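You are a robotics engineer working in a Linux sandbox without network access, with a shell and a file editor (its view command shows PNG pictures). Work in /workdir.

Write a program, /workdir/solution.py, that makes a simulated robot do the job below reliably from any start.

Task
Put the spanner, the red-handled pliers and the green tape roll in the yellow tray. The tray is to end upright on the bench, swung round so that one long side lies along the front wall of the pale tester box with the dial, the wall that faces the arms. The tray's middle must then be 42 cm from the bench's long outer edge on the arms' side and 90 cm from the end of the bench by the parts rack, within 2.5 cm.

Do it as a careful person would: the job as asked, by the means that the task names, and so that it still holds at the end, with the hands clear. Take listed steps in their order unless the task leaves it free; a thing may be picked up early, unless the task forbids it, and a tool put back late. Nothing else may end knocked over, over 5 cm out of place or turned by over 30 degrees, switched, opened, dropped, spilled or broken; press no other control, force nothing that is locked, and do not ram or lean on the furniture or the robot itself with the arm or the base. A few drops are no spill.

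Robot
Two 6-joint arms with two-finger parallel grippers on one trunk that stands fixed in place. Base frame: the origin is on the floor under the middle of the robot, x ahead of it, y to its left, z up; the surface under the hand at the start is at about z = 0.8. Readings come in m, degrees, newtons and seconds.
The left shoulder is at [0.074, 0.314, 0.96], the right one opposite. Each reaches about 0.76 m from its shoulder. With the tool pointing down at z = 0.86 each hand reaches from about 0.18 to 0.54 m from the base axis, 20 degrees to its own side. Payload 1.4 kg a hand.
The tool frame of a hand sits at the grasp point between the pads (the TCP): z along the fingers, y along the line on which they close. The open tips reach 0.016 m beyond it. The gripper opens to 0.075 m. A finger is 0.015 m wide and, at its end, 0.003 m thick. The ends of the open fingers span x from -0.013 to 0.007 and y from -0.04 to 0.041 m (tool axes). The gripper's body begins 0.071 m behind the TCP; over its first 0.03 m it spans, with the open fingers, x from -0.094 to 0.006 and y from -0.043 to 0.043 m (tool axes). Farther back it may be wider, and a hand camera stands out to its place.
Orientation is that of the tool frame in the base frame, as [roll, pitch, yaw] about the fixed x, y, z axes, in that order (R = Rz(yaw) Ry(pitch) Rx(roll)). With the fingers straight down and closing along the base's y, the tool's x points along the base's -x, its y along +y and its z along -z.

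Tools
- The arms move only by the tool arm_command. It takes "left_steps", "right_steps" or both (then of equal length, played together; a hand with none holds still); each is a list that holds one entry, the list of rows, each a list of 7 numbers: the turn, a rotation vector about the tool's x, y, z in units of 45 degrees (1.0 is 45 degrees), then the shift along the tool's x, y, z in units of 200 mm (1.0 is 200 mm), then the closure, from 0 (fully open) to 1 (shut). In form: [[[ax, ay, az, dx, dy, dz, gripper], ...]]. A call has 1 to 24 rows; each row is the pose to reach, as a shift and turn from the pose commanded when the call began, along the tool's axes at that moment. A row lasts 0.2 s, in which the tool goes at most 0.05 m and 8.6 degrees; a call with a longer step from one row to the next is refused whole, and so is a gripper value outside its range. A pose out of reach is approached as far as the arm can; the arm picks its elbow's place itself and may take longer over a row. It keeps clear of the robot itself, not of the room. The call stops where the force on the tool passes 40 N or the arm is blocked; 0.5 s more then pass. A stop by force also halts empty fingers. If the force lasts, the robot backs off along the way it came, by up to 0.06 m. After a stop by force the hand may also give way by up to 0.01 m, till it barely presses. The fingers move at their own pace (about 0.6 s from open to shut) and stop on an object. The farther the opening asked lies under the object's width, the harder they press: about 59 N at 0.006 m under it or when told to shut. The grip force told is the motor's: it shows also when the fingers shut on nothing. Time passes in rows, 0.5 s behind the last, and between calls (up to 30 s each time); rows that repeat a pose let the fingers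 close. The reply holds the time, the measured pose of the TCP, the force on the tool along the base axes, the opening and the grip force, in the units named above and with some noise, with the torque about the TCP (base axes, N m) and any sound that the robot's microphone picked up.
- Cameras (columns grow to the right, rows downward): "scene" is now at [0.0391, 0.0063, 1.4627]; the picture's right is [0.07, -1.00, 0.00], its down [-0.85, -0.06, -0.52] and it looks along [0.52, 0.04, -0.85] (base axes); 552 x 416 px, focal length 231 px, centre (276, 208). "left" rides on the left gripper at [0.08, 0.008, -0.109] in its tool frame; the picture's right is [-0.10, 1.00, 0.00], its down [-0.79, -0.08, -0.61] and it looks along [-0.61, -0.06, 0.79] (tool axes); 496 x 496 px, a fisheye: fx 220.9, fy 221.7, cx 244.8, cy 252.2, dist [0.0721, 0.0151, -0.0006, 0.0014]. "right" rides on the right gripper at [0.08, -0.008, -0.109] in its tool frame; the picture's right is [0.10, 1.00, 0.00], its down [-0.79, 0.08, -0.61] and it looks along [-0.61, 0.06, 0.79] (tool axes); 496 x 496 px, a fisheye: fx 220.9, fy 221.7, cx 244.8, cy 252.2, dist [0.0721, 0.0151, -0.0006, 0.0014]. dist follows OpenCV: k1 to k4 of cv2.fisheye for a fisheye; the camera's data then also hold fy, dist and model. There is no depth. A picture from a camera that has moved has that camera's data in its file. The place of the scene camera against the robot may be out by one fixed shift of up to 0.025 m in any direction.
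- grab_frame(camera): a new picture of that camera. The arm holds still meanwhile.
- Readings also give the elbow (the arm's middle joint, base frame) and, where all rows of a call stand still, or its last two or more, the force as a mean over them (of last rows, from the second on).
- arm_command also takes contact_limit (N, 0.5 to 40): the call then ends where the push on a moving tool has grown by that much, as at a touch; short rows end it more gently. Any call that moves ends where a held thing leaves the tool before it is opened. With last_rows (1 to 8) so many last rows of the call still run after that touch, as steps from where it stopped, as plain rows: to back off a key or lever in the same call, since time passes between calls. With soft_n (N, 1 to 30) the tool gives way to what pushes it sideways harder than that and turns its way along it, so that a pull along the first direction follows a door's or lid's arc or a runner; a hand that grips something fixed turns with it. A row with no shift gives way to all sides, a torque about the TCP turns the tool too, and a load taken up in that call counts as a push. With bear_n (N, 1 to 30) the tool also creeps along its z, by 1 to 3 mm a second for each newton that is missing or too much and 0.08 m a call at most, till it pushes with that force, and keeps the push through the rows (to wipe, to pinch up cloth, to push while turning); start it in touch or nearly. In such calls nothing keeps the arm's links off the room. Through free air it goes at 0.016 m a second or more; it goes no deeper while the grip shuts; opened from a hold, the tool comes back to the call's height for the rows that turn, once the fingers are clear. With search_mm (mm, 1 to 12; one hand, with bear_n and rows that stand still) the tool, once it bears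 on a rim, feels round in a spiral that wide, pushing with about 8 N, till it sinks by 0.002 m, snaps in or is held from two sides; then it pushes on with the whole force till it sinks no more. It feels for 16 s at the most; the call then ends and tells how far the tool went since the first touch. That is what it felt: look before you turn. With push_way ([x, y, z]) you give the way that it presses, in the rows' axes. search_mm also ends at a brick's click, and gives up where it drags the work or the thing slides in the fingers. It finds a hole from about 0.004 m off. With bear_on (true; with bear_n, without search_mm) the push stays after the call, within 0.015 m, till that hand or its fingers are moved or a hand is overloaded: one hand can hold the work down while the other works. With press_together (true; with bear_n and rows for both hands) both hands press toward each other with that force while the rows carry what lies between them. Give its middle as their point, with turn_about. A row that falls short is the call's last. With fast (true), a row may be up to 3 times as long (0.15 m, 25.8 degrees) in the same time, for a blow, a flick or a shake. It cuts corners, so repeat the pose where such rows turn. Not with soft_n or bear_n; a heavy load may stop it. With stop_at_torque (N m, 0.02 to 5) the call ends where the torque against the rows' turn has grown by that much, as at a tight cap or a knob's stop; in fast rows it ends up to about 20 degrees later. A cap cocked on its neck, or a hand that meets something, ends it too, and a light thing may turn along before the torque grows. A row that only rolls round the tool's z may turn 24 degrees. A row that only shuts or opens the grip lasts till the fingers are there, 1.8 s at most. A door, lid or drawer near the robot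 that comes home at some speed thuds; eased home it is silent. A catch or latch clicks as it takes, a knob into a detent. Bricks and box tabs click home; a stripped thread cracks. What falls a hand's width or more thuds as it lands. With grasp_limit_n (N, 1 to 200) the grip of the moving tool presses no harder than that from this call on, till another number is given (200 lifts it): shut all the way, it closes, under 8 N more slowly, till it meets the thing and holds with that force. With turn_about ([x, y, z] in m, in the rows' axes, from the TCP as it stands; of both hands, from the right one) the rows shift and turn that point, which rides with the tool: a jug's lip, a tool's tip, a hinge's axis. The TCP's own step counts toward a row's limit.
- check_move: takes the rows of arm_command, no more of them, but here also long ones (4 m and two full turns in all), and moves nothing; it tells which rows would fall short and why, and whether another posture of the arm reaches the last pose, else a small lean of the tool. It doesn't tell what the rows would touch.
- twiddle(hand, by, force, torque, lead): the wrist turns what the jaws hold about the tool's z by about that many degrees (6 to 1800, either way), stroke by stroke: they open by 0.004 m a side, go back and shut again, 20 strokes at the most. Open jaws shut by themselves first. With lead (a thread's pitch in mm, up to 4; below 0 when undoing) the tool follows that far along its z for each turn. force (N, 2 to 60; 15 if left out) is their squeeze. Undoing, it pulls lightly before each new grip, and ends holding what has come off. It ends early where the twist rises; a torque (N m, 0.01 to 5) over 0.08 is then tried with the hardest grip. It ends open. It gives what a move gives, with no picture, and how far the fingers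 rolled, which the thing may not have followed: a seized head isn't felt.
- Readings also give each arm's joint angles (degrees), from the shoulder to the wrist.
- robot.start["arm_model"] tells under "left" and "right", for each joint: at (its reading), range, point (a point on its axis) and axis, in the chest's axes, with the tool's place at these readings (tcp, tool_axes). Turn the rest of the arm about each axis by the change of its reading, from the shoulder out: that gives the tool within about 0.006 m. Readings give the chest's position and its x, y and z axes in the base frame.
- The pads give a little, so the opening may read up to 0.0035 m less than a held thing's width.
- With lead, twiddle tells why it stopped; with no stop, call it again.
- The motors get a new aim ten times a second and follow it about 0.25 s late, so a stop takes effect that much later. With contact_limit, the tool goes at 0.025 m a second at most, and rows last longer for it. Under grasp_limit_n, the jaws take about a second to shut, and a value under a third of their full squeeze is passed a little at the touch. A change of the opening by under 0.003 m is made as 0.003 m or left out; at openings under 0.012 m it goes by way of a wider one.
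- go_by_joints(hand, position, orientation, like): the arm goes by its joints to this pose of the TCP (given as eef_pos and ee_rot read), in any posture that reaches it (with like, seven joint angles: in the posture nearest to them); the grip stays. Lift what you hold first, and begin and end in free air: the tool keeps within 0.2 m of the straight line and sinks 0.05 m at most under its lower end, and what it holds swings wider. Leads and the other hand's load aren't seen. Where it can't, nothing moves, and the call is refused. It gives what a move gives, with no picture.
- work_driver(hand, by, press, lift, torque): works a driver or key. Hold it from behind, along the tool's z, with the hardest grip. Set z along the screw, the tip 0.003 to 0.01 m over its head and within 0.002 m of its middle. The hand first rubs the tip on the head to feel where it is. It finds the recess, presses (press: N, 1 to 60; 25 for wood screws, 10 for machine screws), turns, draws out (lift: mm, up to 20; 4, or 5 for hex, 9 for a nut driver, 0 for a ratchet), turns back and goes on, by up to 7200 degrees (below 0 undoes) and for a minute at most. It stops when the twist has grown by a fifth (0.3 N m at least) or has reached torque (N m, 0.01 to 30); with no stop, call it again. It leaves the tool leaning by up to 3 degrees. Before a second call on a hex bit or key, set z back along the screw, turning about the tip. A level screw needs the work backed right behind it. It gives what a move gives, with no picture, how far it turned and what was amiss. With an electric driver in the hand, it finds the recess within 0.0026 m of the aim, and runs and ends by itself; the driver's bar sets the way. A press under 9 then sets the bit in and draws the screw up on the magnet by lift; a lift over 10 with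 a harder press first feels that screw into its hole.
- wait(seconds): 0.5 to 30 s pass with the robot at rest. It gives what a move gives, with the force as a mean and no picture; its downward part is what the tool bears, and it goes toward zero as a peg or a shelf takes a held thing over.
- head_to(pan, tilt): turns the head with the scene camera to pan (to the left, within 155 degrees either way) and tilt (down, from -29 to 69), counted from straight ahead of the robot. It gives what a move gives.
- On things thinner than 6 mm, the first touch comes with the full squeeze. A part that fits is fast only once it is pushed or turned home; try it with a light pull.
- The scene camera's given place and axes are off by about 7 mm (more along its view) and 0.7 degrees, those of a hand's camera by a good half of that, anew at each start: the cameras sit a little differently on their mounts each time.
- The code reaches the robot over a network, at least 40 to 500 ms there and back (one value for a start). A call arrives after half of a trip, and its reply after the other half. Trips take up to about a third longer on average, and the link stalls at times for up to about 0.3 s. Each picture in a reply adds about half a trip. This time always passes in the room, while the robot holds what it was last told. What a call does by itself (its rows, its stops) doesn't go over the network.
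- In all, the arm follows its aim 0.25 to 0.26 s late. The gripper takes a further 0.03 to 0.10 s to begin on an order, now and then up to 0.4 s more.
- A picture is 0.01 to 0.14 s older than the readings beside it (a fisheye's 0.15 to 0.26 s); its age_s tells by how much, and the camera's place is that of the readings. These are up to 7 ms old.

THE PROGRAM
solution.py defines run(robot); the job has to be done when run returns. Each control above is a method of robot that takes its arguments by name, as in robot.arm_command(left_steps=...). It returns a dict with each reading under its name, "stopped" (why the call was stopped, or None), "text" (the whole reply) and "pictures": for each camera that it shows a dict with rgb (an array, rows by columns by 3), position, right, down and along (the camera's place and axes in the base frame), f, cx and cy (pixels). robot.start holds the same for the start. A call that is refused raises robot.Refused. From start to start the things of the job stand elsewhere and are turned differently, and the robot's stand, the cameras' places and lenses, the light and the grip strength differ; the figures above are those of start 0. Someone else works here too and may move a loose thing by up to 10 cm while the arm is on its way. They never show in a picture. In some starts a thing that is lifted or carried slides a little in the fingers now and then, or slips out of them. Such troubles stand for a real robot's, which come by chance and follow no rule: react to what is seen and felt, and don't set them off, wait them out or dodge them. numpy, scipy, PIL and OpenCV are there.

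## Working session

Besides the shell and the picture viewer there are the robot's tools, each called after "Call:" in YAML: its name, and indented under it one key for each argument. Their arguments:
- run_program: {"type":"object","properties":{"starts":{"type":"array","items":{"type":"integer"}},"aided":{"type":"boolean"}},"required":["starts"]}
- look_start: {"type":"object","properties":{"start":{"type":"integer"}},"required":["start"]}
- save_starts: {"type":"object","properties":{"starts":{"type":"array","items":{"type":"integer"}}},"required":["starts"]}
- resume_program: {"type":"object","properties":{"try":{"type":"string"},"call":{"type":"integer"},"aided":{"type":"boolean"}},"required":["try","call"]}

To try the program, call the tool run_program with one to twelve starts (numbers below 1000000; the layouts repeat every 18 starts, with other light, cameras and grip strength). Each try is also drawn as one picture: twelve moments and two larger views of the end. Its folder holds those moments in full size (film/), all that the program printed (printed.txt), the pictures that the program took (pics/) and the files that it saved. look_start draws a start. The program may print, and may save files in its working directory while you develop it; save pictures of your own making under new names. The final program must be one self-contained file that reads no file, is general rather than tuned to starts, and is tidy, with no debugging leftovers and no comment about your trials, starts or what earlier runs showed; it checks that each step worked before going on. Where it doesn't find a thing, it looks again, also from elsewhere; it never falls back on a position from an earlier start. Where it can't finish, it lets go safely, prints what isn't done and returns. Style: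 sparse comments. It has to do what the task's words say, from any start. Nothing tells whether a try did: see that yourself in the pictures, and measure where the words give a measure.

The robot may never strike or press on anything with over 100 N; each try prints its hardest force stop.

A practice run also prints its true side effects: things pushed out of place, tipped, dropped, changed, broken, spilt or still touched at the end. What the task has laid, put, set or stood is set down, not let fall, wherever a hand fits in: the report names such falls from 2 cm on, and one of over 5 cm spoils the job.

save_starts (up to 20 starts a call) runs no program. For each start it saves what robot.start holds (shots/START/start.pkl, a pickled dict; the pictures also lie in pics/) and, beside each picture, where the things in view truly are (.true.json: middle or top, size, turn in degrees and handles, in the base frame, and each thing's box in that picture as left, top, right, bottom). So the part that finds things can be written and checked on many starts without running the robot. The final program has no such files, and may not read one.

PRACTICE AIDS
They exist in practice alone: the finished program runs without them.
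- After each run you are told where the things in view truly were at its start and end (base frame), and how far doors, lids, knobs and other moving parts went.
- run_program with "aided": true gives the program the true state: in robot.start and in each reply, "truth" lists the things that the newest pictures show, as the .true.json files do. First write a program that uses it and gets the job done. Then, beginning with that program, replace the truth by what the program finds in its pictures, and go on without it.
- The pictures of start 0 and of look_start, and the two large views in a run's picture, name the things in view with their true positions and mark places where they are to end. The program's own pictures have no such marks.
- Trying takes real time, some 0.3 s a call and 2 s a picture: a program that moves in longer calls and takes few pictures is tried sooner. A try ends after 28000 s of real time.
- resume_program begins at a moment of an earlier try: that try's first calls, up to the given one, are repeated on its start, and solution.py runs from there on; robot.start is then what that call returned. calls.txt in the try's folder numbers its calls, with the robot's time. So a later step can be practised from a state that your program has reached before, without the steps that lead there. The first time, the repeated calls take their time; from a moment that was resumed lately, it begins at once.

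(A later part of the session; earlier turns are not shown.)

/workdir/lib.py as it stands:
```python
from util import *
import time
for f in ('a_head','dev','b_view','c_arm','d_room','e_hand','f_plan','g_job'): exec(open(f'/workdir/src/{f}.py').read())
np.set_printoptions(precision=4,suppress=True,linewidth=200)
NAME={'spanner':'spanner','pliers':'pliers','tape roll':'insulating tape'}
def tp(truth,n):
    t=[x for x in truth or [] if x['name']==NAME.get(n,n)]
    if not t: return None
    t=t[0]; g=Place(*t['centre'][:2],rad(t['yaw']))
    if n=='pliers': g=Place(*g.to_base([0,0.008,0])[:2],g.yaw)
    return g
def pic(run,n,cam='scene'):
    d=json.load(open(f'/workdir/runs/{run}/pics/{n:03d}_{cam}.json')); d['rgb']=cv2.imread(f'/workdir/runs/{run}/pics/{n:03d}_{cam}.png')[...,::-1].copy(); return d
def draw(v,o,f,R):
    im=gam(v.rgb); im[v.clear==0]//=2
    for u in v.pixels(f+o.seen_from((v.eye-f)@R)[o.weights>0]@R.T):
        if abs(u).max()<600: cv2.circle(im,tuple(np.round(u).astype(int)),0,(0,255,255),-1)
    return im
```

Call:
run_program:
  starts: [121,122,123,124,125,126,127,128,129,131,132,133]

```text
start 121: the program ran to its end; ended at 361 s after 143 calls; force stops 0; side effects: none; picture: runs/032_start121/film.png
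truly, at the start (base frame, m): spanner middle [0.406, 0.373, 0.804], turned -173.0 degrees; parts tray middle [0.47, -0.03, 0.845], turned -65.0 degrees; pliers middle [0.478, 0.241, 0.808], turned 86.0 degrees; insulating tape middle [0.376, -0.323, 0.809], turned -26.0 degrees; bench end top [0.82, 0.22, 0.8], turned -90.0 degrees; long bolt middle [0.368, -0.397, 0.893], turned -86.0 degrees; long bolt middle [0.275, -0.404, 0.893], turned -86.0 degrees; tub at the bench end middle [0.54, -0.27, 0.821], turned -90.0 degrees; finished motor middle [0.325, -0.447, 0.875], turned -86.0 degrees; long bolt middle [0.573, 0.247, 0.898], turned -90.0 degrees; motor cover middle [0.325, -0.447, 0.996], turned -86.0 degrees; pump cord middle [0.475, -0.452, 1.021]; long bolt middle [0.573, 0.153, 0.898], turned -90.0 degrees; open motor middle [0.62, 0.38, 0.875], turned -90.0 degrees; waiting motor middle [0.62, 0.2, 0.875], turned -90.0 degrees; motor cover middle [0.62, 0.2, 0.996], turned -90.0 degrees
truly, at the end (base frame, m): spanner middle [0.636, -0.018, 0.808], turned -129.0 degrees; parts tray middle [0.642, -0.039, 0.845], turned -90.0 degrees; pliers middle [0.672, -0.049, 0.814], turned 70.0 degrees; insulating tape middle [0.613, 0.02, 0.813], turned -106.0 degrees; motor cover middle [0.325, -0.447, 0.996], turned -86.0 degrees; long bolt middle [0.275, -0.404, 0.893], turned -86.0 degrees; long bolt middle [0.282, -0.497, 0.893], turned -86.0 degrees; long bolt middle [0.27, -0.538, 0.893], turned -82.0 degrees; motor cover middle [0.323, -0.578, 0.996], turned -82.0 degrees; finished motor middle [0.325, -0.447, 0.875], turned -86.0 degrees; long bolt middle [0.368, -0.397, 0.893], turned -86.0 degrees; finished motor middle [0.323, -0.578, 0.875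], turned -82.0 degrees; long bolt middle [0.271, -0.654, 0.893], turned -93.0 degrees; pump cord middle [0.475, -0.452, 1.021]; motor cover middle [0.315, -0.703, 0.996], turned -93.0 degrees; finished motor middle [0.315, -0.703, 0.875], turned -93.0 degrees
truly, parts that move: tester switch turns from 0 (shut) to 44 (open) degrees: -0 at the start, -0 to -0 on the way, -0 at the end; test button slides from 0 (shut) to 4 (open) mm: -0 at the start, -0 to -0 on the way, -0 at the end

start 122: the program ran to its end; ended at 441 s after 154 calls; force stops 0; side effects: none; picture: runs/032_start122/film.png
truly, at the start (base frame, m): spanner middle [0.358, 0.392, 0.804], turned -89.0 degrees; parts tray middle [0.47, -0.03, 0.845], turned -65.0 degrees; pliers middle [0.39, 0.217, 0.808], turned 174.0 degrees; insulating tape middle [0.422, -0.291, 0.809], turned -38.0 degrees; long bolt middle [0.368, -0.397, 0.893], turned -86.0 degrees; long bolt middle [0.275, -0.404, 0.893], turned -86.0 degrees; tub at the bench end middle [0.54, -0.27, 0.821], turned -90.0 degrees; finished motor middle [0.325, -0.447, 0.875], turned -86.0 degrees; long bolt middle [0.573, 0.247, 0.898], turned -90.0 degrees; motor cover middle [0.325, -0.447, 0.996], turned -86.0 degrees; pump cord middle [0.475, -0.452, 1.021]; long bolt middle [0.573, 0.153, 0.898], turned -90.0 degrees; open motor middle [0.62, 0.38, 0.875], turned -90.0 degrees; waiting motor middle [0.62, 0.2, 0.875], turned -90.0 degrees; motor cover middle [0.62, 0.2, 0.996], turned -90.0 degrees; long bolt middle [0.667, 0.153, 0.898], turned -90.0 degrees
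truly, at the end (base frame, m): spanner middle [0.643, -0.018, 0.808], turned -131.0 degrees; parts tray middle [0.645, -0.042, 0.845], turned -90.0 degrees; pliers middle [0.653, -0.041, 0.814], turned 120.0 degrees; insulating tape middle [0.695, -0.013, 0.817], turned 160.0 degrees; long bolt middle [0.28, -0.427, 0.899], turned -66.0 degrees; motor cover middle [0.346, -0.439, 1.001], turned -66.0 degrees; long bolt middle [0.27, -0.539, 0.893], turned -82.0 degrees; long bolt middle [0.319, -0.512, 0.907], turned -66.0 degrees; motor cover middle [0.323, -0.578, 0.996], turned -82.0 degrees; finished motor middle [0.341, -0.453, 0.881], turned -66.0 degrees; long bolt middle [0.365, -0.389, 0.891], turned -66.0 degrees; long bolt middle [0.363, -0.526, 0.893], turned -82.0 degrees; long bolt middle [0.283, -0.631, 0.893], turned -82.0 degrees; finished motor middle [0.323, -0.578, 0.875], turned -82.0 degrees; long bolt middle [0.271, -0.654, 0.893], turned -93.0 degrees; motor cover middle [0.315, -0.703, 0.996], turned -93.0 degrees
truly, parts that move: tester switch turns from 0 (shut) to 44 (open) degrees: -0 at the start, -0 to -0 on the way, -0 at the end; test button slides from 0 (shut) to 4 (open) mm: -0 at the start, -0 to -0 on the way, -0 at the end

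start 123: the program ran to its end; ended at 439 s after 165 calls; force stops 0; side effects: none; picture: runs/032_start123/film.png
truly, at the start (base frame, m): spanner middle [0.389, 0.394, 0.804], turned -7.0 degrees; parts tray middle [0.52, 0.02, 0.845], turned -65.0 degrees; pliers middle [0.506, 0.307, 0.808], turned -1.0 degrees; insulating tape middle [0.396, -0.28, 0.809], turned 57.0 degrees; bench end top [0.87, 0.27, 0.8], turned -90.0 degrees; long bolt middle [0.418, -0.347, 0.893], turned -86.0 degrees; tub at the bench end middle [0.59, -0.22, 0.821], turned -90.0 degrees; finished motor middle [0.375, -0.397, 0.875], turned -86.0 degrees; pump cord middle [0.525, -0.402, 1.021]; long bolt middle [0.325, -0.354, 0.893], turned -86.0 degrees; motor cover middle [0.375, -0.397, 0.996], turned -86.0 degrees; long bolt middle [0.623, 0.297, 0.898], turned -90.0 degrees; long bolt middle [0.623, 0.203, 0.898], turned -90.0 degrees; finished motor middle [0.373, -0.528, 0.875], turned -82.0 degrees; waiting motor middle [0.67, 0.25, 0.875], turned -90.0 degrees; motor cover middle [0.373, -0.528, 0.996], turned -82.0 degrees
truly, at the end (base frame, m): spanner middle [0.691, 0.013, 0.808], turned 59.0 degrees; parts tray middle [0.698, 0.01, 0.845], turned -90.0 degrees; pliers middle [0.695, -0.007, 0.816], turned -73.0 degrees; insulating tape middle [0.711, -0.048, 0.828], turned 108.0 degrees; motor cover middle [0.375, -0.397, 0.996], turned -86.0 degrees; long bolt middle [0.32, -0.488, 0.893], turned -82.0 degrees; long bolt middle [0.332, -0.447, 0.893], turned -86.0 degrees; long bolt middle [0.325, -0.354, 0.893], turned -86.0 degrees; motor cover middle [0.373, -0.528, 0.996], turned -82.0 degrees; long bolt middle [0.333, -0.581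, 0.893], turned -82.0 degrees; long bolt middle [0.321, -0.604, 0.893], turned -93.0 degrees; finished motor middle [0.375, -0.397, 0.875], turned -86.0 degrees; long bolt middle [0.413, -0.475, 0.893], turned -82.0 degrees; finished motor middle [0.373, -0.528, 0.875], turned -82.0 degrees; long bolt middle [0.418, -0.347, 0.893], turned -86.0 degrees; motor cover middle [0.365, -0.653, 0.996], turned -93.0 degrees
truly, parts that move: tester switch turns from 0 (shut) to 44 (open) degrees: -0 at the start, -0 to -0 on the way, -0 at the end; test button slides from 0 (shut) to 4 (open) mm: -0 at the start, -0 to -0 on the way, -0 at the end
Setback: the hand camera does not show the spanner.

start 124: the simulator could not run this start; take another

start 125: the program ran to its end; ended at 464 s after 174 calls; force stops 0; side effects: none; picture: runs/032_start125/film.png
truly, at the start (base frame, m): spanner middle [0.358, 0.375, 0.804], turned -139.0 degrees; parts tray middle [0.47, -0.03, 0.845], turned -65.0 degrees; pliers middle [0.431, 0.191, 0.808], turned -179.0 degrees; insulating tape middle [0.431, -0.288, 0.809], turned 169.0 degrees; bench end top [0.82, 0.22, 0.8], turned -90.0 degrees; long bolt middle [0.368, -0.397, 0.893], turned -86.0 degrees; long bolt middle [0.275, -0.404, 0.893], turned -86.0 degrees; tub at the bench end middle [0.54, -0.27, 0.821], turned -90.0 degrees; finished motor middle [0.325, -0.447, 0.875], turned -86.0 degrees; long bolt middle [0.573, 0.247, 0.898], turned -90.0 degrees; motor cover middle [0.325, -0.447, 0.996], turned -86.0 degrees; pump cord middle [0.475, -0.452, 1.021]; long bolt middle [0.573, 0.153, 0.898], turned -90.0 degrees; open motor middle [0.62, 0.38, 0.875], turned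 -90.0 degrees; waiting motor middle [0.62, 0.2, 0.875], turned -90.0 degrees; motor cover middle [0.62, 0.2, 0.996], turned -90.0 degrees
truly, at the end (base frame, m): spanner middle [0.636, -0.006, 0.808], turned -126.0 degrees; parts tray middle [0.642, -0.033, 0.845], turned -90.0 degrees; pliers middle [0.649, -0.049, 0.813], turned 122.0 degrees; insulating tape middle [0.639, -0.079, 0.829], turned 79.0 degrees; motor cover middle [0.325, -0.447, 0.996], turned -86.0 degrees; long bolt middle [0.275, -0.404, 0.893], turned -86.0 degrees; long bolt middle [0.282, -0.497, 0.893], turned -86.0 degrees; long bolt middle [0.27, -0.538, 0.893], turned -82.0 degrees; motor cover middle [0.323, -0.578, 0.996], turned -82.0 degrees; finished motor middle [0.325, -0.447, 0.875], turned -86.0 degrees; long bolt middle [0.368, -0.397, 0.893], turned -86.0 degrees; long bolt middle [0.283, -0.631, 0.893], turned -82.0 degrees; finished motor middle [0.323, -0.578, 0.875], turned -82.0 degrees; long bolt middle [0.271, -0.654, 0.893], turned -93.0 degrees; pump cord middle [0.475, -0.452, 1.021]; motor cover middle [0.315, -0.703, 0.996], turned -93.0 degrees
truly, parts that move: tester switch turns from 0 (shut) to 44 (open) degrees: -0 at the start, -0 to -0 on the way, -0 at the end; test button slides from 0 (shut) to 4 (open) mm: -0 at the start, -0 to -0 on the way, -0 at the end
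Setback: a move was stopped: stopped in row 9 (left hand): the held thing left the tool; the commanded pose is now the measured one.

start 126: the program ran to its end; ended at 379 s after 161 calls; force stops 0; side effects: none; picture: runs/032_start126/film.png
truly, at the start (base frame, m): spanner middle [0.414, 0.453, 0.804], turned -80.0 degrees; parts tray middle [0.52, 0.02, 0.845], turned -65.0 degrees; pliers middle [0.374, 0.277, 0.808], turned 3.0 degrees; insulating tape middle [0.399, -0.208, 0.809], turned -28.0 degrees; bench end top [0.87, 0.27, 0.8], turned -90.0 degrees; long bolt middle [0.418, -0.347, 0.893], turned -86.0 degrees; tub at the bench end middle [0.59, -0.22, 0.821], turned -90.0 degrees; finished motor middle [0.375, -0.397, 0.875], turned -86.0 degrees; pump cord middle [0.525, -0.402, 1.021]; long bolt middle [0.325, -0.354, 0.893], turned -86.0 degrees; motor cover middle [0.375, -0.397, 0.996], turned -86.0 degrees; pump cord middle [0.554, -0.567, 0.987]; screw tub middle [0.611, -0.558, 0.817], turned -90.0 degrees; waiting motor's plug middle [0.782, -0.19, 0.812], turned -91.0 degrees; motor cover middle [0.67, 0.58, 0.854], turned -90.0 degrees; plug lead middle [0.886, -0.127, 0.808]
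truly, at the end (base frame, m): spanner middle [0.68, 0.03, 0.808], turned -118.0 degrees; parts tray middle [0.693, 0.013, 0.845], turned -90.0 degrees; pliers middle [0.704, -0.012, 0.814], turned -69.0 degrees; insulating tape middle [0.657, -0.025, 0.819], turned -36.0 degrees; motor cover middle [0.375, -0.397, 0.996], turned -86.0 degrees; long bolt middle [0.332, -0.447, 0.893], turned -86.0 degrees; long bolt middle [0.32, -0.488, 0.893], turned -82.0 degrees; long bolt middle [0.325, -0.354, 0.893], turned -86.0 degrees; motor cover middle [0.373, -0.528, 0.996], turned -82.0 degrees; long bolt middle [0.333, -0.581, 0.893], turned -82.0 degrees; finished motor middle [0.375, -0.397, 0.875], turned -86.0 degrees; long bolt middle [0.321, -0.604, 0.893], turned -93.0 degrees; long bolt middle [0.413, -0.475, 0.893], turned -82.0 degrees; finished motor middle [0.373, -0.528, 0.875], turned -82.0 degrees; long bolt middle [0.418, -0.347, 0.893], turned -86.0 degrees; motor cover middle [0.365, -0.653, 0.996], turned -93.0 degrees
truly, parts that move: tester switch turns from 0 (shut) to 44 (open) degrees: -0 at the start, -0 to -0 on the way, -0 at the end; test button slides from 0 (shut) to 4 (open) mm: -0 at the start, -0 to -0 on the way, -0 at the end

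start 127: the program ran to its end; ended at 384 s after 153 calls; force stops 0; side effects: none; picture: runs/032_start127/film.png
truly, at the start (base frame, m): spanner middle [0.401, 0.405, 0.804], turned 175.0 degrees; parts tray middle [0.52, 0.02, 0.845], turned -65.0 degrees; pliers middle [0.373, 0.254, 0.808], turned 14.0 degrees; insulating tape middle [0.476, -0.227, 0.809], turned -149.0 degrees; bench end top [0.87, 0.27, 0.8], turned -90.0 degrees; long bolt middle [0.418, -0.347, 0.893], turned -86.0 degrees; tub at the bench end middle [0.59, -0.22, 0.821], turned -90.0 degrees; finished motor middle [0.375, -0.397, 0.875], turned -86.0 degrees; pump cord middle [0.525, -0.402, 1.021]; long bolt middle [0.325, -0.354, 0.893], turned -86.0 degrees; motor cover middle [0.375, -0.397, 0.996], turned -86.0 degrees; finished motor middle [0.373, -0.528, 0.875], turned -82.0 degrees; pump cord middle [0.554, -0.567, 0.987]; screw tub middle [0.611, -0.558, 0.817], turned -90.0 degrees; waiting motor's plug middle [0.782, -0.19, 0.812], turned -91.0 degrees; motor cover middle [0.67, 0.58, 0.854], turned -90.0 degrees
truly, at the end (base frame, m): spanner middle [0.681, 0.03, 0.808], turned -118.0 degrees; parts tray middle [0.694, 0.014, 0.845], turned -90.0 degrees; pliers middle [0.698, -0.005, 0.814], turned -69.0 degrees; insulating tape middle [0.698, -0.015, 0.83], turned 119.0 degrees; motor cover middle [0.375, -0.397, 0.996], turned -86.0 degrees; long bolt middle [0.325, -0.354, 0.893], turned -86.0 degrees; long bolt middle [0.332, -0.447, 0.893], turned -86.0 degrees; long bolt middle [0.32, -0.488, 0.893], turned -82.0 degrees; motor cover middle [0.373, -0.528, 0.996], turned -82.0 degrees; finished motor middle [0.375, -0.397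, 0.875], turned -86.0 degrees; long bolt middle [0.333, -0.581, 0.893], turned -82.0 degrees; long bolt middle [0.321, -0.604, 0.893], turned -93.0 degrees; long bolt middle [0.413, -0.475, 0.893], turned -82.0 degrees; long bolt middle [0.418, -0.347, 0.893], turned -86.0 degrees; finished motor middle [0.373, -0.528, 0.875], turned -82.0 degrees; motor cover middle [0.365, -0.653, 0.996], turned -93.0 degrees
truly, parts that move: tester switch turns from 0 (shut) to 44 (open) degrees: -0 at the start, -0 to -0 on the way, -0 at the end; test button slides from 0 (shut) to 4 (open) mm: -0 at the start, -0 to -0 on the way, -0 at the end

start 128: the program ran to its end; ended at 369 s after 155 calls; force stops 0; side effects: none; picture: runs/032_start128/film.png
truly, at the start (base frame, m): spanner middle [0.43, 0.353, 0.804], turned 143.0 degrees; parts tray middle [0.47, -0.03, 0.845], turned -65.0 degrees; pliers middle [0.38, 0.201, 0.808], turned -2.0 degrees; insulating tape middle [0.407, -0.27, 0.809], turned 43.0 degrees; long bolt middle [0.368, -0.397, 0.893], turned -86.0 degrees; long bolt middle [0.275, -0.404, 0.893], turned -86.0 degrees; finished motor middle [0.325, -0.447, 0.875], turned -86.0 degrees; tub at the bench end middle [0.54, -0.27, 0.821], turned -90.0 degrees; motor cover middle [0.325, -0.447, 0.996], turned -86.0 degrees; long bolt middle [0.573, 0.247, 0.898], turned -90.0 degrees; pump cord middle [0.475, -0.452, 1.021]; long bolt middle [0.573, 0.153, 0.898], turned -90.0 degrees; open motor middle [0.62, 0.38, 0.875], turned -90.0 degrees; waiting motor middle [0.62, 0.2, 0.875], turned -90.0 degrees; motor cover middle [0.62, 0.2, 0.996], turned -90.0 degrees; long bolt middle [0.667, 0.153, 0.898], turned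 -90.0 degrees
truly, at the end (base frame, m): spanner middle [0.653, -0.024, 0.808], turned -127.0 degrees; parts tray middle [0.645, -0.04, 0.845], turned -90.0 degrees; pliers middle [0.637, -0.051, 0.817], turned -59.0 degrees; insulating tape middle [0.65, -0.031, 0.834], turned 28.0 degrees; motor cover middle [0.325, -0.447, 0.996], turned -86.0 degrees; long bolt middle [0.275, -0.404, 0.893], turned -86.0 degrees; long bolt middle [0.282, -0.497, 0.893], turned -86.0 degrees; long bolt middle [0.27, -0.538, 0.893], turned -82.0 degrees; motor cover middle [0.323, -0.578, 0.996], turned -82.0 degrees; finished motor middle [0.325, -0.447, 0.875], turned -86.0 degrees; long bolt middle [0.368, -0.397, 0.893], turned -86.0 degrees; long bolt middle [0.283, -0.631, 0.893], turned -82.0 degrees; long bolt middle [0.271, -0.654, 0.893], turned -93.0 degrees; finished motor middle [0.323, -0.578, 0.875], turned -82.0 degrees; pump cord middle [0.475, -0.452, 1.021]; motor cover middle [0.315, -0.703, 0.996], turned -93.0 degrees
truly, parts that move: test button slides from 0 (shut) to 4 (open) mm: -0 at the start, -0 to -0 on the way, -0 at the end

start 129: the program ran to its end; ended at 387 s after 151 calls; force stops 0; side effects: none; picture: runs/032_start129/film.png
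truly, at the start (base frame, m): spanner middle [0.514, 0.352, 0.804], turned -99.0 degrees; parts tray middle [0.52, 0.02, 0.845], turned -65.0 degrees; pliers middle [0.375, 0.243, 0.808], turned -14.0 degrees; insulating tape middle [0.362, -0.286, 0.809], turned -102.0 degrees; bench end top [0.87, 0.27, 0.8], turned -90.0 degrees; long bolt middle [0.418, -0.347, 0.893], turned -86.0 degrees; tub at the bench end middle [0.59, -0.22, 0.821], turned -90.0 degrees; finished motor middle [0.375, -0.397, 0.875], turned -86.0 degrees; pump cord middle [0.525, -0.402, 1.021]; long bolt middle [0.325, -0.354, 0.893], turned -86.0 degrees; motor cover middle [0.375, -0.397, 0.996], turned -86.0 degrees; long bolt middle [0.32, -0.488, 0.893], turned -82.0 degrees; finished motor middle [0.373, -0.528, 0.875], turned -82.0 degrees; motor cover middle [0.373, -0.528, 0.996], turned -82.0 degrees; pump cord middle [0.554, -0.567, 0.987]; screw tub middle [0.611, -0.558, 0.817], turned -90.0 degrees
truly, at the end (base frame, m): spanner middle [0.691, 0.022, 0.808], turned -121.0 degrees; parts tray middle [0.694, 0.008, 0.845], turned -89.0 degrees; pliers middle [0.706, -0.01, 0.814], turned -73.0 degrees; insulating tape middle [0.711, -0.075, 0.822], turned -42.0 degrees; motor cover middle [0.375, -0.397, 0.996], turned -86.0 degrees; long bolt middle [0.332, -0.447, 0.893], turned -86.0 degrees; long bolt middle [0.32, -0.488, 0.893], turned -82.0 degrees; long bolt middle [0.325, -0.354, 0.893], turned -86.0 degrees; motor cover middle [0.373, -0.528, 0.996], turned -82.0 degrees; long bolt middle [0.333, -0.581, 0.893], turned -82.0 degrees; finished motor middle [0.375, -0.397, 0.875], turned -86.0 degrees; long bolt middle [0.321, -0.604, 0.893], turned -93.0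 degrees; long bolt middle [0.413, -0.475, 0.893], turned -82.0 degrees; finished motor middle [0.373, -0.528, 0.875], turned -82.0 degrees; long bolt middle [0.418, -0.347, 0.893], turned -86.0 degrees; motor cover middle [0.365, -0.653, 0.996], turned -93.0 degrees
truly, parts that move: tester switch turns from 0 (shut) to 44 (open) degrees: -0 at the start, -0 to -0 on the way, -0 at the end; test button slides from 0 (shut) to 4 (open) mm: -0 at the start, -0 to -0 on the way, -0 at the end

start 131: the program ran to its end; ended at 411 s after 144 calls; force stops 0; side effects: none; picture: runs/032_start131/film.png
truly, at the start (base frame, m): spanner middle [0.472, 0.439, 0.804], turned -129.0 degrees; parts tray middle [0.52, 0.02, 0.845], turned -65.0 degrees; pliers middle [0.466, 0.249, 0.808], turned -2.0 degrees; insulating tape middle [0.407, -0.224, 0.809], turned -56.0 degrees; bench end top [0.87, 0.27, 0.8], turned -90.0 degrees; long bolt middle [0.418, -0.347, 0.893], turned -86.0 degrees; tub at the bench end middle [0.59, -0.22, 0.821], turned -90.0 degrees; finished motor middle [0.375, -0.397, 0.875], turned -86.0 degrees; pump cord middle [0.525, -0.402, 1.021]; long bolt middle [0.325, -0.354, 0.893], turned -86.0 degrees; motor cover middle [0.375, -0.397, 0.996], turned -86.0 degrees; pump cord middle [0.554, -0.567, 0.987]; screw tub middle [0.611, -0.558, 0.817], turned -90.0 degrees; waiting motor's plug middle [0.782, -0.19, 0.812], turned -91.0 degrees; motor cover middle [0.67, 0.58, 0.854], turned -90.0 degrees; cord hank middle [0.626, -0.417, 1.262], turned -90.0 degrees
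truly, at the end (base frame, m): spanner middle [0.688, 0.005, 0.808], turned -117.0 degrees; parts tray middle [0.694, 0.01, 0.845], turned -90.0 degrees; pliers middle [0.685, -0.004, 0.817], turned -58.0 degrees; insulating tape middle [0.706, -0.007, 0.834], turned -110.0 degrees; motor cover middle [0.375, -0.397, 0.996], turned -86.0 degrees; long bolt middle [0.32, -0.488, 0.893], turned -82.0 degrees; long bolt middle [0.332, -0.447, 0.893], turned -86.0 degrees; long bolt middle [0.325, -0.354, 0.893], turned -86.0 degrees; motor cover middle [0.373, -0.528, 0.996], turned -82.0 degrees; long bolt middle [0.333, -0.581, 0.893], turned -82.0 degrees; long bolt middle [0.321, -0.604, 0.893], turned -93.0 degrees; finished motor middle [0.375, -0.397, 0.875], turned -86.0 degrees; long bolt middle [0.413, -0.475, 0.893], turned -82.0 degrees; finished motor middle [0.373, -0.528, 0.875], turned -82.0 degrees; motor cover middle [0.365, -0.653, 0.996], turned -93.0 degrees; long bolt middle [0.418, -0.347, 0.893], turned -86.0 degrees
truly, parts that move: tester switch turns from 0 (shut) to 44 (open) degrees: -0 at the start, -0 to -0 on the way, -0 at the end; test button slides from 0 (shut) to 4 (open) mm: -0 at the start, -0 to -0 on the way, -0 at the end

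start 132: the program ran to its end; ended at 349 s after 145 calls; force stops 0; side effects: none; picture: runs/032_start132/film.png
truly, at the start (base frame, m): spanner middle [0.449, 0.426, 0.804], turned -133.0 degrees; parts tray middle [0.47, -0.03, 0.845], turned -65.0 degrees; pliers middle [0.351, 0.208, 0.808], turned -179.0 degrees; insulating tape middle [0.378, -0.3, 0.809], turned 132.0 degrees; bench end top [0.82, 0.22, 0.8], turned -90.0 degrees; long bolt middle [0.368, -0.397, 0.893], turned -86.0 degrees; long bolt middle [0.275, -0.404, 0.893], turned -86.0 degrees; tub at the bench end middle [0.54, -0.27, 0.821], turned -90.0 degrees; finished motor middle [0.325, -0.447, 0.875], turned -86.0 degrees; long bolt middle [0.573, 0.247, 0.898], turned -90.0 degrees; motor cover middle [0.325, -0.447, 0.996], turned -86.0 degrees; pump cord middle [0.475, -0.452, 1.021]; long bolt middle [0.573, 0.153, 0.898], turned -90.0 degrees; open motor middle [0.62, 0.38, 0.875], turned -90.0 degrees; waiting motor middle [0.62, 0.2, 0.875], turned -90.0 degrees; motor cover middle [0.62, 0.2, 0.996], turned -90.0 degrees
truly, at the end (base frame, m): spanner middle [0.651, -0.013, 0.808], turned -131.0 degrees; parts tray middle [0.645, -0.042, 0.845], turned -90.0 degrees; pliers middle [0.663, -0.04, 0.814], turned 120.0 degrees; insulating tape middle [0.633, -0.054, 0.829], turned 45.0 degrees; motor cover middle [0.325, -0.447, 0.996], turned -86.0 degrees; long bolt middle [0.275, -0.404, 0.893], turned -86.0 degrees; long bolt middle [0.282, -0.497, 0.893], turned -86.0 degrees; long bolt middle [0.27, -0.538, 0.893], turned -82.0 degrees; motor cover middle [0.323, -0.578, 0.996], turned -82.0 degrees; finished motor middle [0.325, -0.447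, 0.875], turned -86.0 degrees; long bolt middle [0.368, -0.397, 0.893], turned -86.0 degrees; finished motor middle [0.323, -0.578, 0.875], turned -82.0 degrees; pump cord middle [0.475, -0.452, 1.021]; long bolt middle [0.271, -0.654, 0.893], turned -93.0 degrees; motor cover middle [0.315, -0.703, 0.996], turned -93.0 degrees; finished motor middle [0.315, -0.703, 0.875], turned -93.0 degrees
truly, parts that move: tester switch turns from 0 (shut) to 44 (open) degrees: -0 at the start, -0 to -0 on the way, -0 at the end; test button slides from 0 (shut) to 4 (open) mm: -0 at the start, -0 to -0 on the way, -0 at the end

start 133: the program ran to its end; ended at 393 s after 144 calls; force stops 0; side effects: none; picture: runs/032_start133/film.png
truly, at the start (base frame, m): spanner middle [0.441, 0.444, 0.804], turned 56.0 degrees; parts tray middle [0.47, 0.07, 0.845], turned -65.0 degrees; pliers middle [0.4, 0.311, 0.808], turned 171.0 degrees; insulating tape middle [0.319, -0.215, 0.809], turned 102.0 degrees; bench end top [0.82, 0.32, 0.8], turned -90.0 degrees; long bolt middle [0.393, -0.303, 0.893], turned -95.0 degrees; pump cord middle [0.488, -0.364, 1.019]; long bolt middle [0.386, -0.396, 0.893], turned -95.0 degrees; tub at the bench end middle [0.54, -0.17, 0.821], turned -90.0 degrees; finished motor middle [0.343, -0.346, 0.875], turned -95.0 degrees; long bolt middle [0.573, 0.347, 0.898], turned -90.0 degrees; long bolt middle [0.573, 0.253, 0.898], turned -90.0 degrees; motor cover middle [0.343, -0.346, 0.996], turned -95.0 degrees; long bolt middle [0.363, -0.425, 0.893], turned -82.0 degrees; long bolt middle [0.3, -0.295, 0.893], turned -95.0 degrees; waiting motor middle [0.62, 0.3, 0.875], turned -90.0 degrees
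truly, at the end (base frame, m): spanner middle [0.625, 0.065, 0.808], turned -90.0 degrees; parts tray middle [0.643, 0.063, 0.845], turned -90.0 degrees; pliers middle [0.653, 0.036, 0.814], turned 58.0 degrees; insulating tape middle [0.661, 0.062, 0.83], turned -40.0 degrees; motor cover middle [0.323, -0.478, 0.996], turned -82.0 degrees; long bolt middle [0.27, -0.438, 0.893], turned -82.0 degrees; long bolt middle [0.293, -0.388, 0.893], turned -95.0 degrees; motor cover middle [0.343, -0.346, 0.996], turned -95.0 degrees; long bolt middle [0.283, -0.531, 0.893], turned -82.0 degrees; long bolt middle [0.271, -0.554, 0.893], turned -93.0 degrees; motor cover middle [0.315, -0.603, 0.996], turned -93.0 degrees; long bolt middle [0.3, -0.295, 0.893], turned -95.0 degrees; finished motor middle [0.323, -0.478, 0.875], turned -82.0 degrees; long bolt middle [0.363, -0.425, 0.893], turned -82.0 degrees; finished motor middle [0.343, -0.346, 0.875], turned -95.0 degrees; long bolt middle [0.266, -0.647, 0.893], turned -93.0 degrees
truly, parts that move: test button slides from 0 (shut) to 4 (open) mm: -0 at the start, -0 to -0 on the way, -0 at the end
```

```bash
cd /workdir && cat show.py && ls runs/032_start122 && python3 show.py 032_start122 0 400 q | head -220
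```

```text
from lib import *
import sys
def ypr(R):
    M=R@turn(1,-np.pi); y=np.arctan2(-M[0,1],M[1,1]); N=turn(2,-y)@M
    return '(%d %d %d)'%tuple(np.degrees([y,np.arctan2(-N[0,2],N[0,0]),np.arcsin(N[2,1])]).round())
def f3(a): return '['+' '.join('%.3f'%x for x in a)+']'
def show(run,lo=0,hi=9999,moves=True):
    prev=None;T=None;k=-1
    for i,e in enumerate(log(run)):
        t=e['tag']; o=None
        if t=='move':
            n=e['now']
            h=max(SIDE,key=lambda h:(np.abs(np.array(n[h+'_eef_pos'])-prev[h+'_eef_pos']).sum()+abs(n[h+'_width']-prev[h+'_width'])) if prev else 0); prev=n
            x=[l for l in n['text'].split('\n') if any(w in l for w in('reach','sound','hear','left the','slip'))]
            if moves or n['stopped'] or x: o='%.0fs %s n%d %s %s w%.4f F%s %s %s %s'%(n['time_s'],h[0],e['n'],f3(n[h+'_eef_pos']),ypr(Rotation.from_euler('xyz',n[h+'_ee_rot'],degrees=True).as_matrix()),n[h+'_width'],np.round(n[h+'_force']).astype(int).tolist(),'B' if 'bear_n' in e['options'] else '',(n['stopped'] or '')[:60],' '.join(x)[:120])
        elif t=='shot':
            T=e['truth']; k+=1
            if moves: o='shot#%d %s'%(k,e['cam'])
        elif t=='tray':
            g=tp(T,'parts tray')
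            if moves or e['support']<0.5: o='tray %s %.0f s%.2f q%.2f'%(f3(e['foot']),np.degrees(heading(e['R'])),e['score'],e['support'])+(' true %s %.0f'%(f3(g.foot[:2]),np.degrees(g.yaw)) if g else '')
        elif t=='scene':
            if e['score']>0.33: o='scene %s %s %.0f s%.2f'%(e['name'],f3(list(e['place'].values())[:2]),np.degrees(e['place']['yaw']),e['score'])
        elif t=='sight':
            g=tp(T,e['name']); o='sight#%d %s %s %.0f s%.2f q%.2f e%.2f'%(k,e['name'],f3(e['foot']),np.degrees(heading(e['R'])),e['score'],e['support'],e['extent'])+(' sp%.0f'%np.degrees(e['spread']) if e.get('spread') else '')+(' true %s %.0f'%(f3(g.foot[:2]),np.degrees(g.yaw)) if g else '')
        elif 'grasp' in e:
            g=e['grasp']; o='%s %s %s %s c%.1f'%(t.upper(),g['hand'],f3(g['p']),ypr(g['R']),g['cost'])
        else: o=t+' '+' '.join('%s=%s'%(a,f3(b.values()) if isinstance(b,dict) else f3(b) if isinstance(b,np.ndarray) else b) for a,b in e.items() if a!='tag')
        if o and lo<=i<hi: print(i,o)
def shots(run): return [e for e in log(run) if e['tag']=='shot']
if __name__=='__main__':
    a=sys.argv; show(a[1],int(a[2]) if len(a)>2 else 0,int(a[3]) if len(a)>3 else 9999,len(a)<5)
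calls.txt
film
film.png
log.pkl
pics
printed.txt
solution.py
7 scene tape roll [0.410 -0.276] 0 s0.92
8 scene pliers [0.382 0.220] 176 s0.85
9 scene spanner [0.346 0.406] -88 s0.76
18 contents seen=1.0 area=[0.000 0.000 0.000]
19 align shift=[0.013 -0.015 0.000] raw=[0.010 -0.019 0.001]
22 scene tape roll [0.422 -0.292] 0 s0.91
23 scene pliers [0.394 0.206] 176 s0.84
24 scene spanner [0.360 0.392] -88 s0.76
25 GRASP left [0.360 0.387 0.817] (92 8 0) c0.9
26 shift now_cost=0.1 best_cost=0.2 then=0.1 best=[0.469 -0.059 -1.049 0.800 0.000]
30 sight#5 spanner [0.359 0.396 0.801] -89 s0.93 q0.91 e0.03
35 sight#6 spanner [0.359 0.399 0.801] -89 s0.92 q0.86 e0.03
40 sight#7 spanner [0.358 0.400 0.800] -88 s0.85 q0.80 e0.12
44 RELEASE left [0.456 -0.010 0.821] (75 8 0) c0.1
61 contents seen=1.0 area=[25.840 0.000 0.000]
66 scene tape roll [0.422 -0.292] 0 s0.92
67 scene pliers [0.394 0.206] 176 s0.84
68 GRASP left [0.389 0.206 0.817] (-4 16 0) c0.8
69 shift now_cost=0.7 best_cost=0.2 then=0.1 best=[0.469 -0.059 -1.049 0.800 0.000]
73 sight#12 pliers [0.389 0.205 0.801] 176 s0.94 q0.93 e0.03
77 sight#13 pliers [0.389 0.207 0.800] 176 s0.93 q0.93 e0.03
82 sight#14 pliers [0.388 0.208 0.802] 175 s0.91 q0.73 e0.12
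86 RELEASE left [0.467 -0.031 0.821] (-35 16 0) c1.1
103 contents seen=1.0 area=[38.960 23.440 0.000]
108 scene tape roll [0.422 -0.292] 0 s0.91
109 GRASP right [0.417 -0.292 0.817] (0 16 0) c0.9
110 shift now_cost=1.2 best_cost=0.6 then=0.5 best=[0.449 -0.014 -1.049 0.800 0.000]
114 sight#19 tape roll [0.421 -0.291 0.803] -0 s0.99 q1.00 e0.03
119 sight#20 tape roll [0.463 -0.297 0.793] 8 s0.11 q0.12 e0.03
120 sight#20 tape roll [0.458 -0.347 0.800] 0 s0.67 q0.68 e0.14
124 GRASP right [0.460 -0.343 0.820] (-105 16 -7) c4.8
125 shift now_cost=0.1 best_cost=0.2 then=0.2 best=[0.449 -0.044 -1.049 0.800 0.000]
129 sight#22 tape roll [0.458 -0.354 0.802] -0 s0.98 q1.00 e0.03
134 sight#23 tape roll [0.459 -0.351 0.801] -3 s0.99 q1.00 e0.03
138 sight#24 tape roll [0.460 -0.349 0.800] -0 s0.98 q0.98 e0.12
142 RELEASE right [0.469 -0.004 0.824] (120 16 -7) c3.0
159 contents seen=0.94 area=[34.400 28.040 19.600]
165 WALLGRIP right [0.500 -0.166 0.866] (25 35 9) c0.0
180 slide step=[0.469 -0.044 -1.135 0.800 0.000] tray=[0.468 -0.036 -1.114 0.800 0.000]
184 slide step=[0.469 -0.044 -1.528 0.800 0.000] tray=[0.468 -0.051 -1.490 0.800 0.000]
188 slide step=[0.469 -0.044 -1.572 0.800 0.000] tray=[0.472 -0.048 -1.582 0.800 0.000]
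192 slide step=[0.542 -0.047 -1.578 0.800 0.000] tray=[0.536 -0.044 -1.583 0.800 0.000]
196 slide step=[0.605 -0.044 -1.577 0.800 0.000] tray=[0.604 -0.044 -1.568 0.800 0.000]
200 slide step=[0.635 -0.044 -1.571 0.800 0.000] tray=[0.635 -0.044 -1.565 0.800 0.000]
204 slide step=[0.649 -0.045 -1.572 0.800 0.000] tray=[0.648 -0.044 -1.567 0.800 0.000]
```

View /workdir/runs/032_start122/film.png

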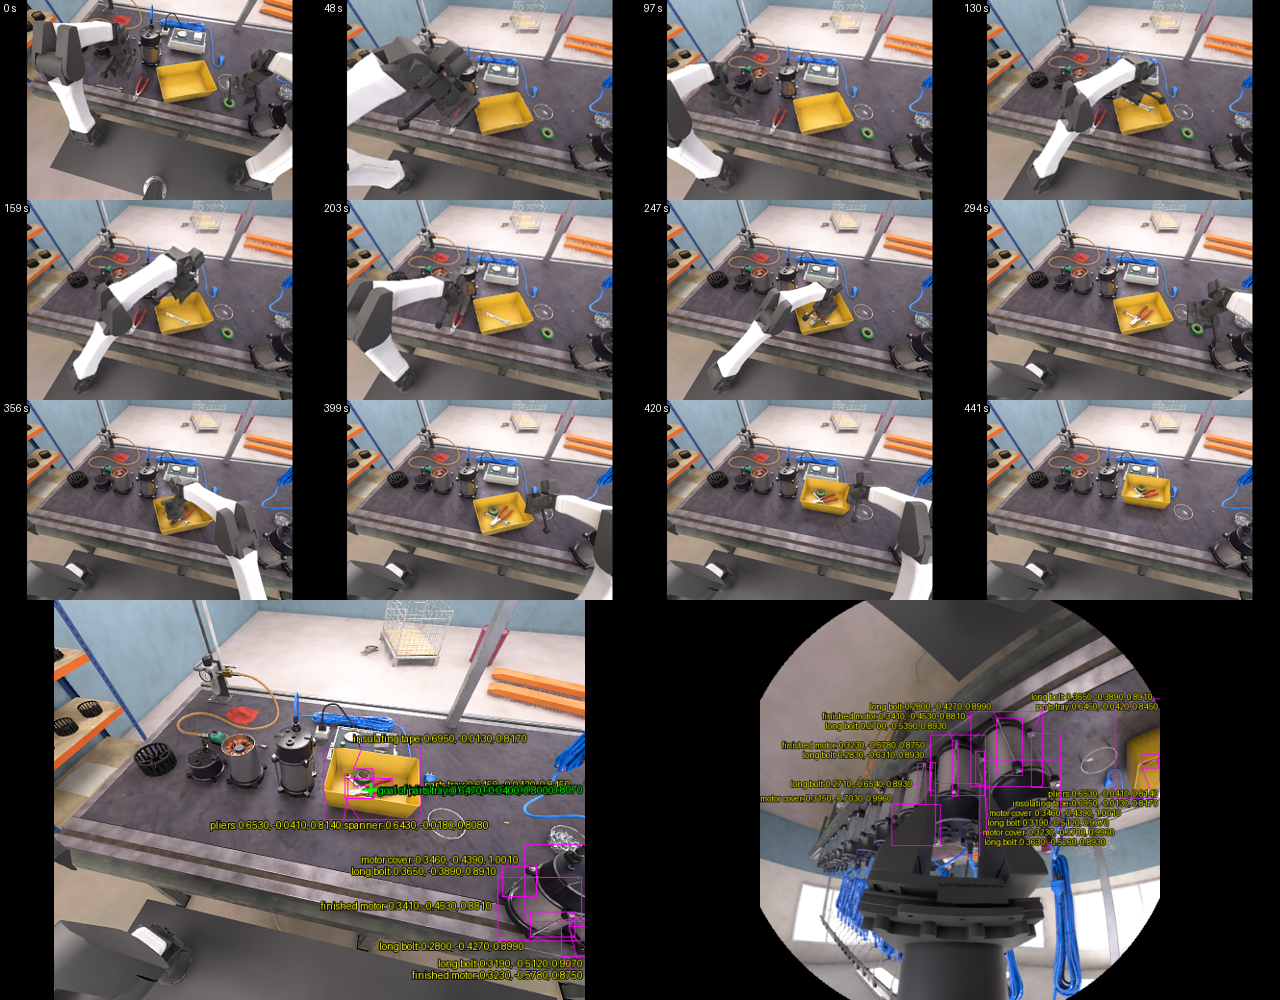

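```bash
cd /workdir && python3 show.py 032_start122 108 166 && cat lib.py && cat sights.py && cat runs/032_start122/calls.txt | sed -n 85,125p | cut -c1-150
```

```text
108 scene tape roll [0.422 -0.292] 0 s0.91
109 GRASP right [0.417 -0.292 0.817] (0 16 0) c0.9
110 shift now_cost=1.2 best_cost=0.6 then=0.5 best=[0.449 -0.014 -1.049 0.800 0.000]
111 272s l n3 [0.118 0.453 1.076] (69 23 -1) w0.0643 F[2, 1, 1]   
112 278s r n22 [0.416 -0.292 0.928] (0 16 0) w0.0750 F[3, 1, 1]   
113 shot#19 right
114 sight#19 tape roll [0.421 -0.291 0.803] -0 s0.99 q1.00 e0.03
115 284s r n14 [0.419 -0.291 0.889] (0 17 0) w0.0750 F[0, 0, 1] B  
116 287s r n9 [0.416 -0.292 0.862] (0 16 0) w0.0750 F[0, -1, 2] B  
117 288s r n3 [0.416 -0.292 0.852] (0 16 0) w0.0750 F[1, -1, 2]   
118 shot#20 right
119 sight#20 tape roll [0.463 -0.297 0.793] 8 s0.11 q0.12 e0.03
120 sight#20 tape roll [0.458 -0.347 0.800] 0 s0.67 q0.68 e0.14
121 293s r n6 [0.413 -0.291 0.910] (0 15 0) w0.0750 F[-4, -1, -4]   
122 shot#21 scene
123 tray [0.471 -0.031 0.800] -65 s0.98 q1.00
124 GRASP right [0.460 -0.343 0.820] (-105 16 -7) c4.8
125 shift now_cost=0.1 best_cost=0.2 then=0.2 best=[0.449 -0.044 -1.049 0.800 0.000]
126 297s r n3 [0.414 -0.291 0.911] (0 15 0) w0.0750 F[0, 0, -2]   
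127 302s r n21 [0.461 -0.341 0.939] (-105 15 -4) w0.0750 F[2, 1, 0]   
128 shot#22 right
129 sight#22 tape roll [0.458 -0.354 0.802] -0 s0.98 q1.00 e0.03
130 308s r n14 [0.461 -0.350 0.899] (-105 16 -6) w0.0750 F[-4, 1, 0] B  
131 312s r n11 [0.460 -0.350 0.865] (-105 16 -7) w0.0750 F[1, 1, 2] B  
132 313s r n3 [0.462 -0.350 0.856] (-105 16 -7) w0.0750 F[0, 0, 1]   
133 shot#23 right
134 sight#23 tape roll [0.459 -0.351 0.801] -3 s0.99 q1.00 e0.03
135 319s r n11 [0.461 -0.347 0.823] (-105 16 -7) w0.0750 F[0, 0, 1] B  
136 320s r n4 [0.462 -0.347 0.821] (-105 16 -7) w0.0749 F[2, 0, 4] B  
137 shot#24 right
138 sight#24 tape roll [0.460 -0.349 0.800] -0 s0.98 q0.98 e0.12
139 325s r n3 [0.463 -0.347 0.820] (-105 16 -7) w0.0620 F[2, 0, 3]   
140 327s r n9 [0.458 -0.345 0.918] (-104 15 -7) w0.0619 F[2, -1, -6]   
141 329s r n3 [0.462 -0.345 0.941] (-104 14 -3) w0.0619 F[11, 0, -1]   
142 RELEASE right [0.469 -0.004 0.824] (120 16 -7) c3.0
143 335s r n24 [0.462 -0.181 0.982] (19 8 0) w0.0619 F[-7, -3, -4]   
144 340s r n22 [0.473 -0.010 0.966] (120 14 -11) w0.0619 F[1, 1, 1]   
145 342s r n2 [0.469 -0.003 0.941] (120 16 -7) w0.0619 F[-11, -8, -4]   
146 shot#25 scene
147 tray [0.471 -0.031 0.800] -65 s0.72 q0.73
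148 346s r n14 [0.468 -0.004 0.889] (120 16 -6) w0.0614 F[6, 4, 0] B  
149 350s r n14 [0.471 -0.001 0.853] (120 16 -8) w0.0593 F[0, 0, -1] B  
150 353s r n9 [0.472 -0.002 0.847] (120 16 -8) w0.0593 F[-6, -5, 2] B  
151 356s r n7 [0.472 -0.001 0.847] (120 16 -8) w0.0593 F[0, 1, 3] B  
152 shot#26 scene
153 tray [0.471 -0.030 0.800] -65 s0.56 q0.55
154 358s r n3 [0.471 -0.001 0.843] (120 16 -8) w0.0750 F[-1, 0, 4]   
155 361s r n8 [0.470 -0.004 0.929] (120 16 -7) w0.0750 F[-3, -2, -1]   
156 366s r n18 [0.437 -0.050 0.992] (33 13 0) w0.0750 F[9, 5, 4]   
157 shot#27 right
158 tray [0.471 -0.032 0.803] -67 s0.85 q0.87
159 contents seen=0.94 area=[34.400 28.040 19.600]
160 374s r n24 [0.155 -0.360 1.069] (-32 30 0) w0.0750 F[3, 3, 3]   
161 376s r n7 [0.159 -0.421 1.075] (-50 23 1) w0.0750 F[-4, 0, -5]   
162 shot#28 scene
163 tray [0.471 -0.031 0.800] 115 s0.94 q1.00
164 380s r n3 [0.159 -0.422 1.076] (-50 23 1) w0.0600 F[-2, 0, -2]   
165 WALLGRIP right [0.500 -0.166 0.866] (25 35 9) c0.0
from util import *
import time
for f in ('a_head','dev','b_view','c_arm','d_room','e_hand','f_plan','g_job'): exec(open(f'/workdir/src/{f}.py').read())
np.set_printoptions(precision=4,suppress=True,linewidth=200)
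NAME={'spanner':'spanner','pliers':'pliers','tape roll':'insulating tape'}
def tp(truth,n):
    t=[x for x in truth or [] if x['name']==NAME.get(n,n)]
    if not t: return None
    t=t[0]; g=Place(*t['centre'][:2],rad(t['yaw']))
    if n=='pliers': g=Place(*g.to_base([0,0.008,0])[:2],g.yaw)
    return g
def pic(run,n,cam='scene'):
    d=json.load(open(f'/workdir/runs/{run}/pics/{n:03d}_{cam}.json')); d['rgb']=cv2.imread(f'/workdir/runs/{run}/pics/{n:03d}_{cam}.png')[...,::-1].copy(); return d
def draw(v,o,f,R):
    im=gam(v.rgb); im[v.clear==0]//=2
    for u in v.pixels(f+o.seen_from((v.eye-f)@R)[o.weights>0]@R.T):
        if abs(u).max()<600: cv2.circle(im,tuple(np.round(u).astype(int)),0,(0,255,255),-1)
    return im
from show import *
def sights(run,idx,n=4,w=400):
    L=log(run); ims=[]
    for i,e in enumerate(L):
        if e['tag']=='shot': s=e
        if i in idx:
            if e['tag']=='shot': ims.append(gam(np.asarray(e['pic']['rgb']),0.8)); continue
            nw=s['now']; h=s['cam']
            v=HandCamera().view(s['pic'],np.array(nw[h+'_eef_pos']),Rotation.from_euler('xyz',nw[h+'_ee_rot'],degrees=True).as_matrix(),nw[h+'_width']); v.eye=e['eye']
            ims.append(draw(v,[t for t in THINGS if t.name==e['name']][0].outlines[int(round(np.degrees(e.get("spread",0))/4))],e['foot'],e['R']))
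    montage(ims,min(n,len(ims)),w)
if __name__=='__main__': sights(sys.argv[1],[int(a) for a in sys.argv[2:]],3,496)
85 284.1 s arm_command
86 286.8 s arm_command
87 288.5 s arm_command
88 289.9 s wait
89 290.4 s grab_frame
90 293.4 s arm_command
91 293.9 s grab_frame
92 296.7 s arm_command
93 302.2 s arm_command
94 303.7 s wait
95 304.1 s grab_frame
96 308.4 s arm_command
97 311.5 s arm_command
98 313.1 s arm_command
99 314.5 s wait
100 314.9 s grab_frame
101 318.6 s arm_command
102 320.4 s arm_command
103 321.9 s wait
104 322.3 s grab_frame
105 324.6 s arm_command
106 327.4 s arm_command
107 329.0 s arm_command
108 335.0 s arm_command
109 340.4 s arm_command
110 341.9 s arm_command
111 342.4 s grab_frame
112 346.5 s arm_command
113 350.3 s arm_command
114 353.1 s arm_command
115 355.5 s arm_command
116 355.9 s grab_frame
117 358.2 s arm_command
118 360.7 s arm_command
119 365.5 s arm_command
120 367.0 s wait
121 367.4 s grab_frame
122 373.9 s arm_command
123 376.4 s arm_command
124 376.9 s grab_frame
125 379.6 s arm_command
```

```bash
cd /workdir && python3 sights.py 032_start122 122 128 133 137 146 162
```

```text
(no output)
```

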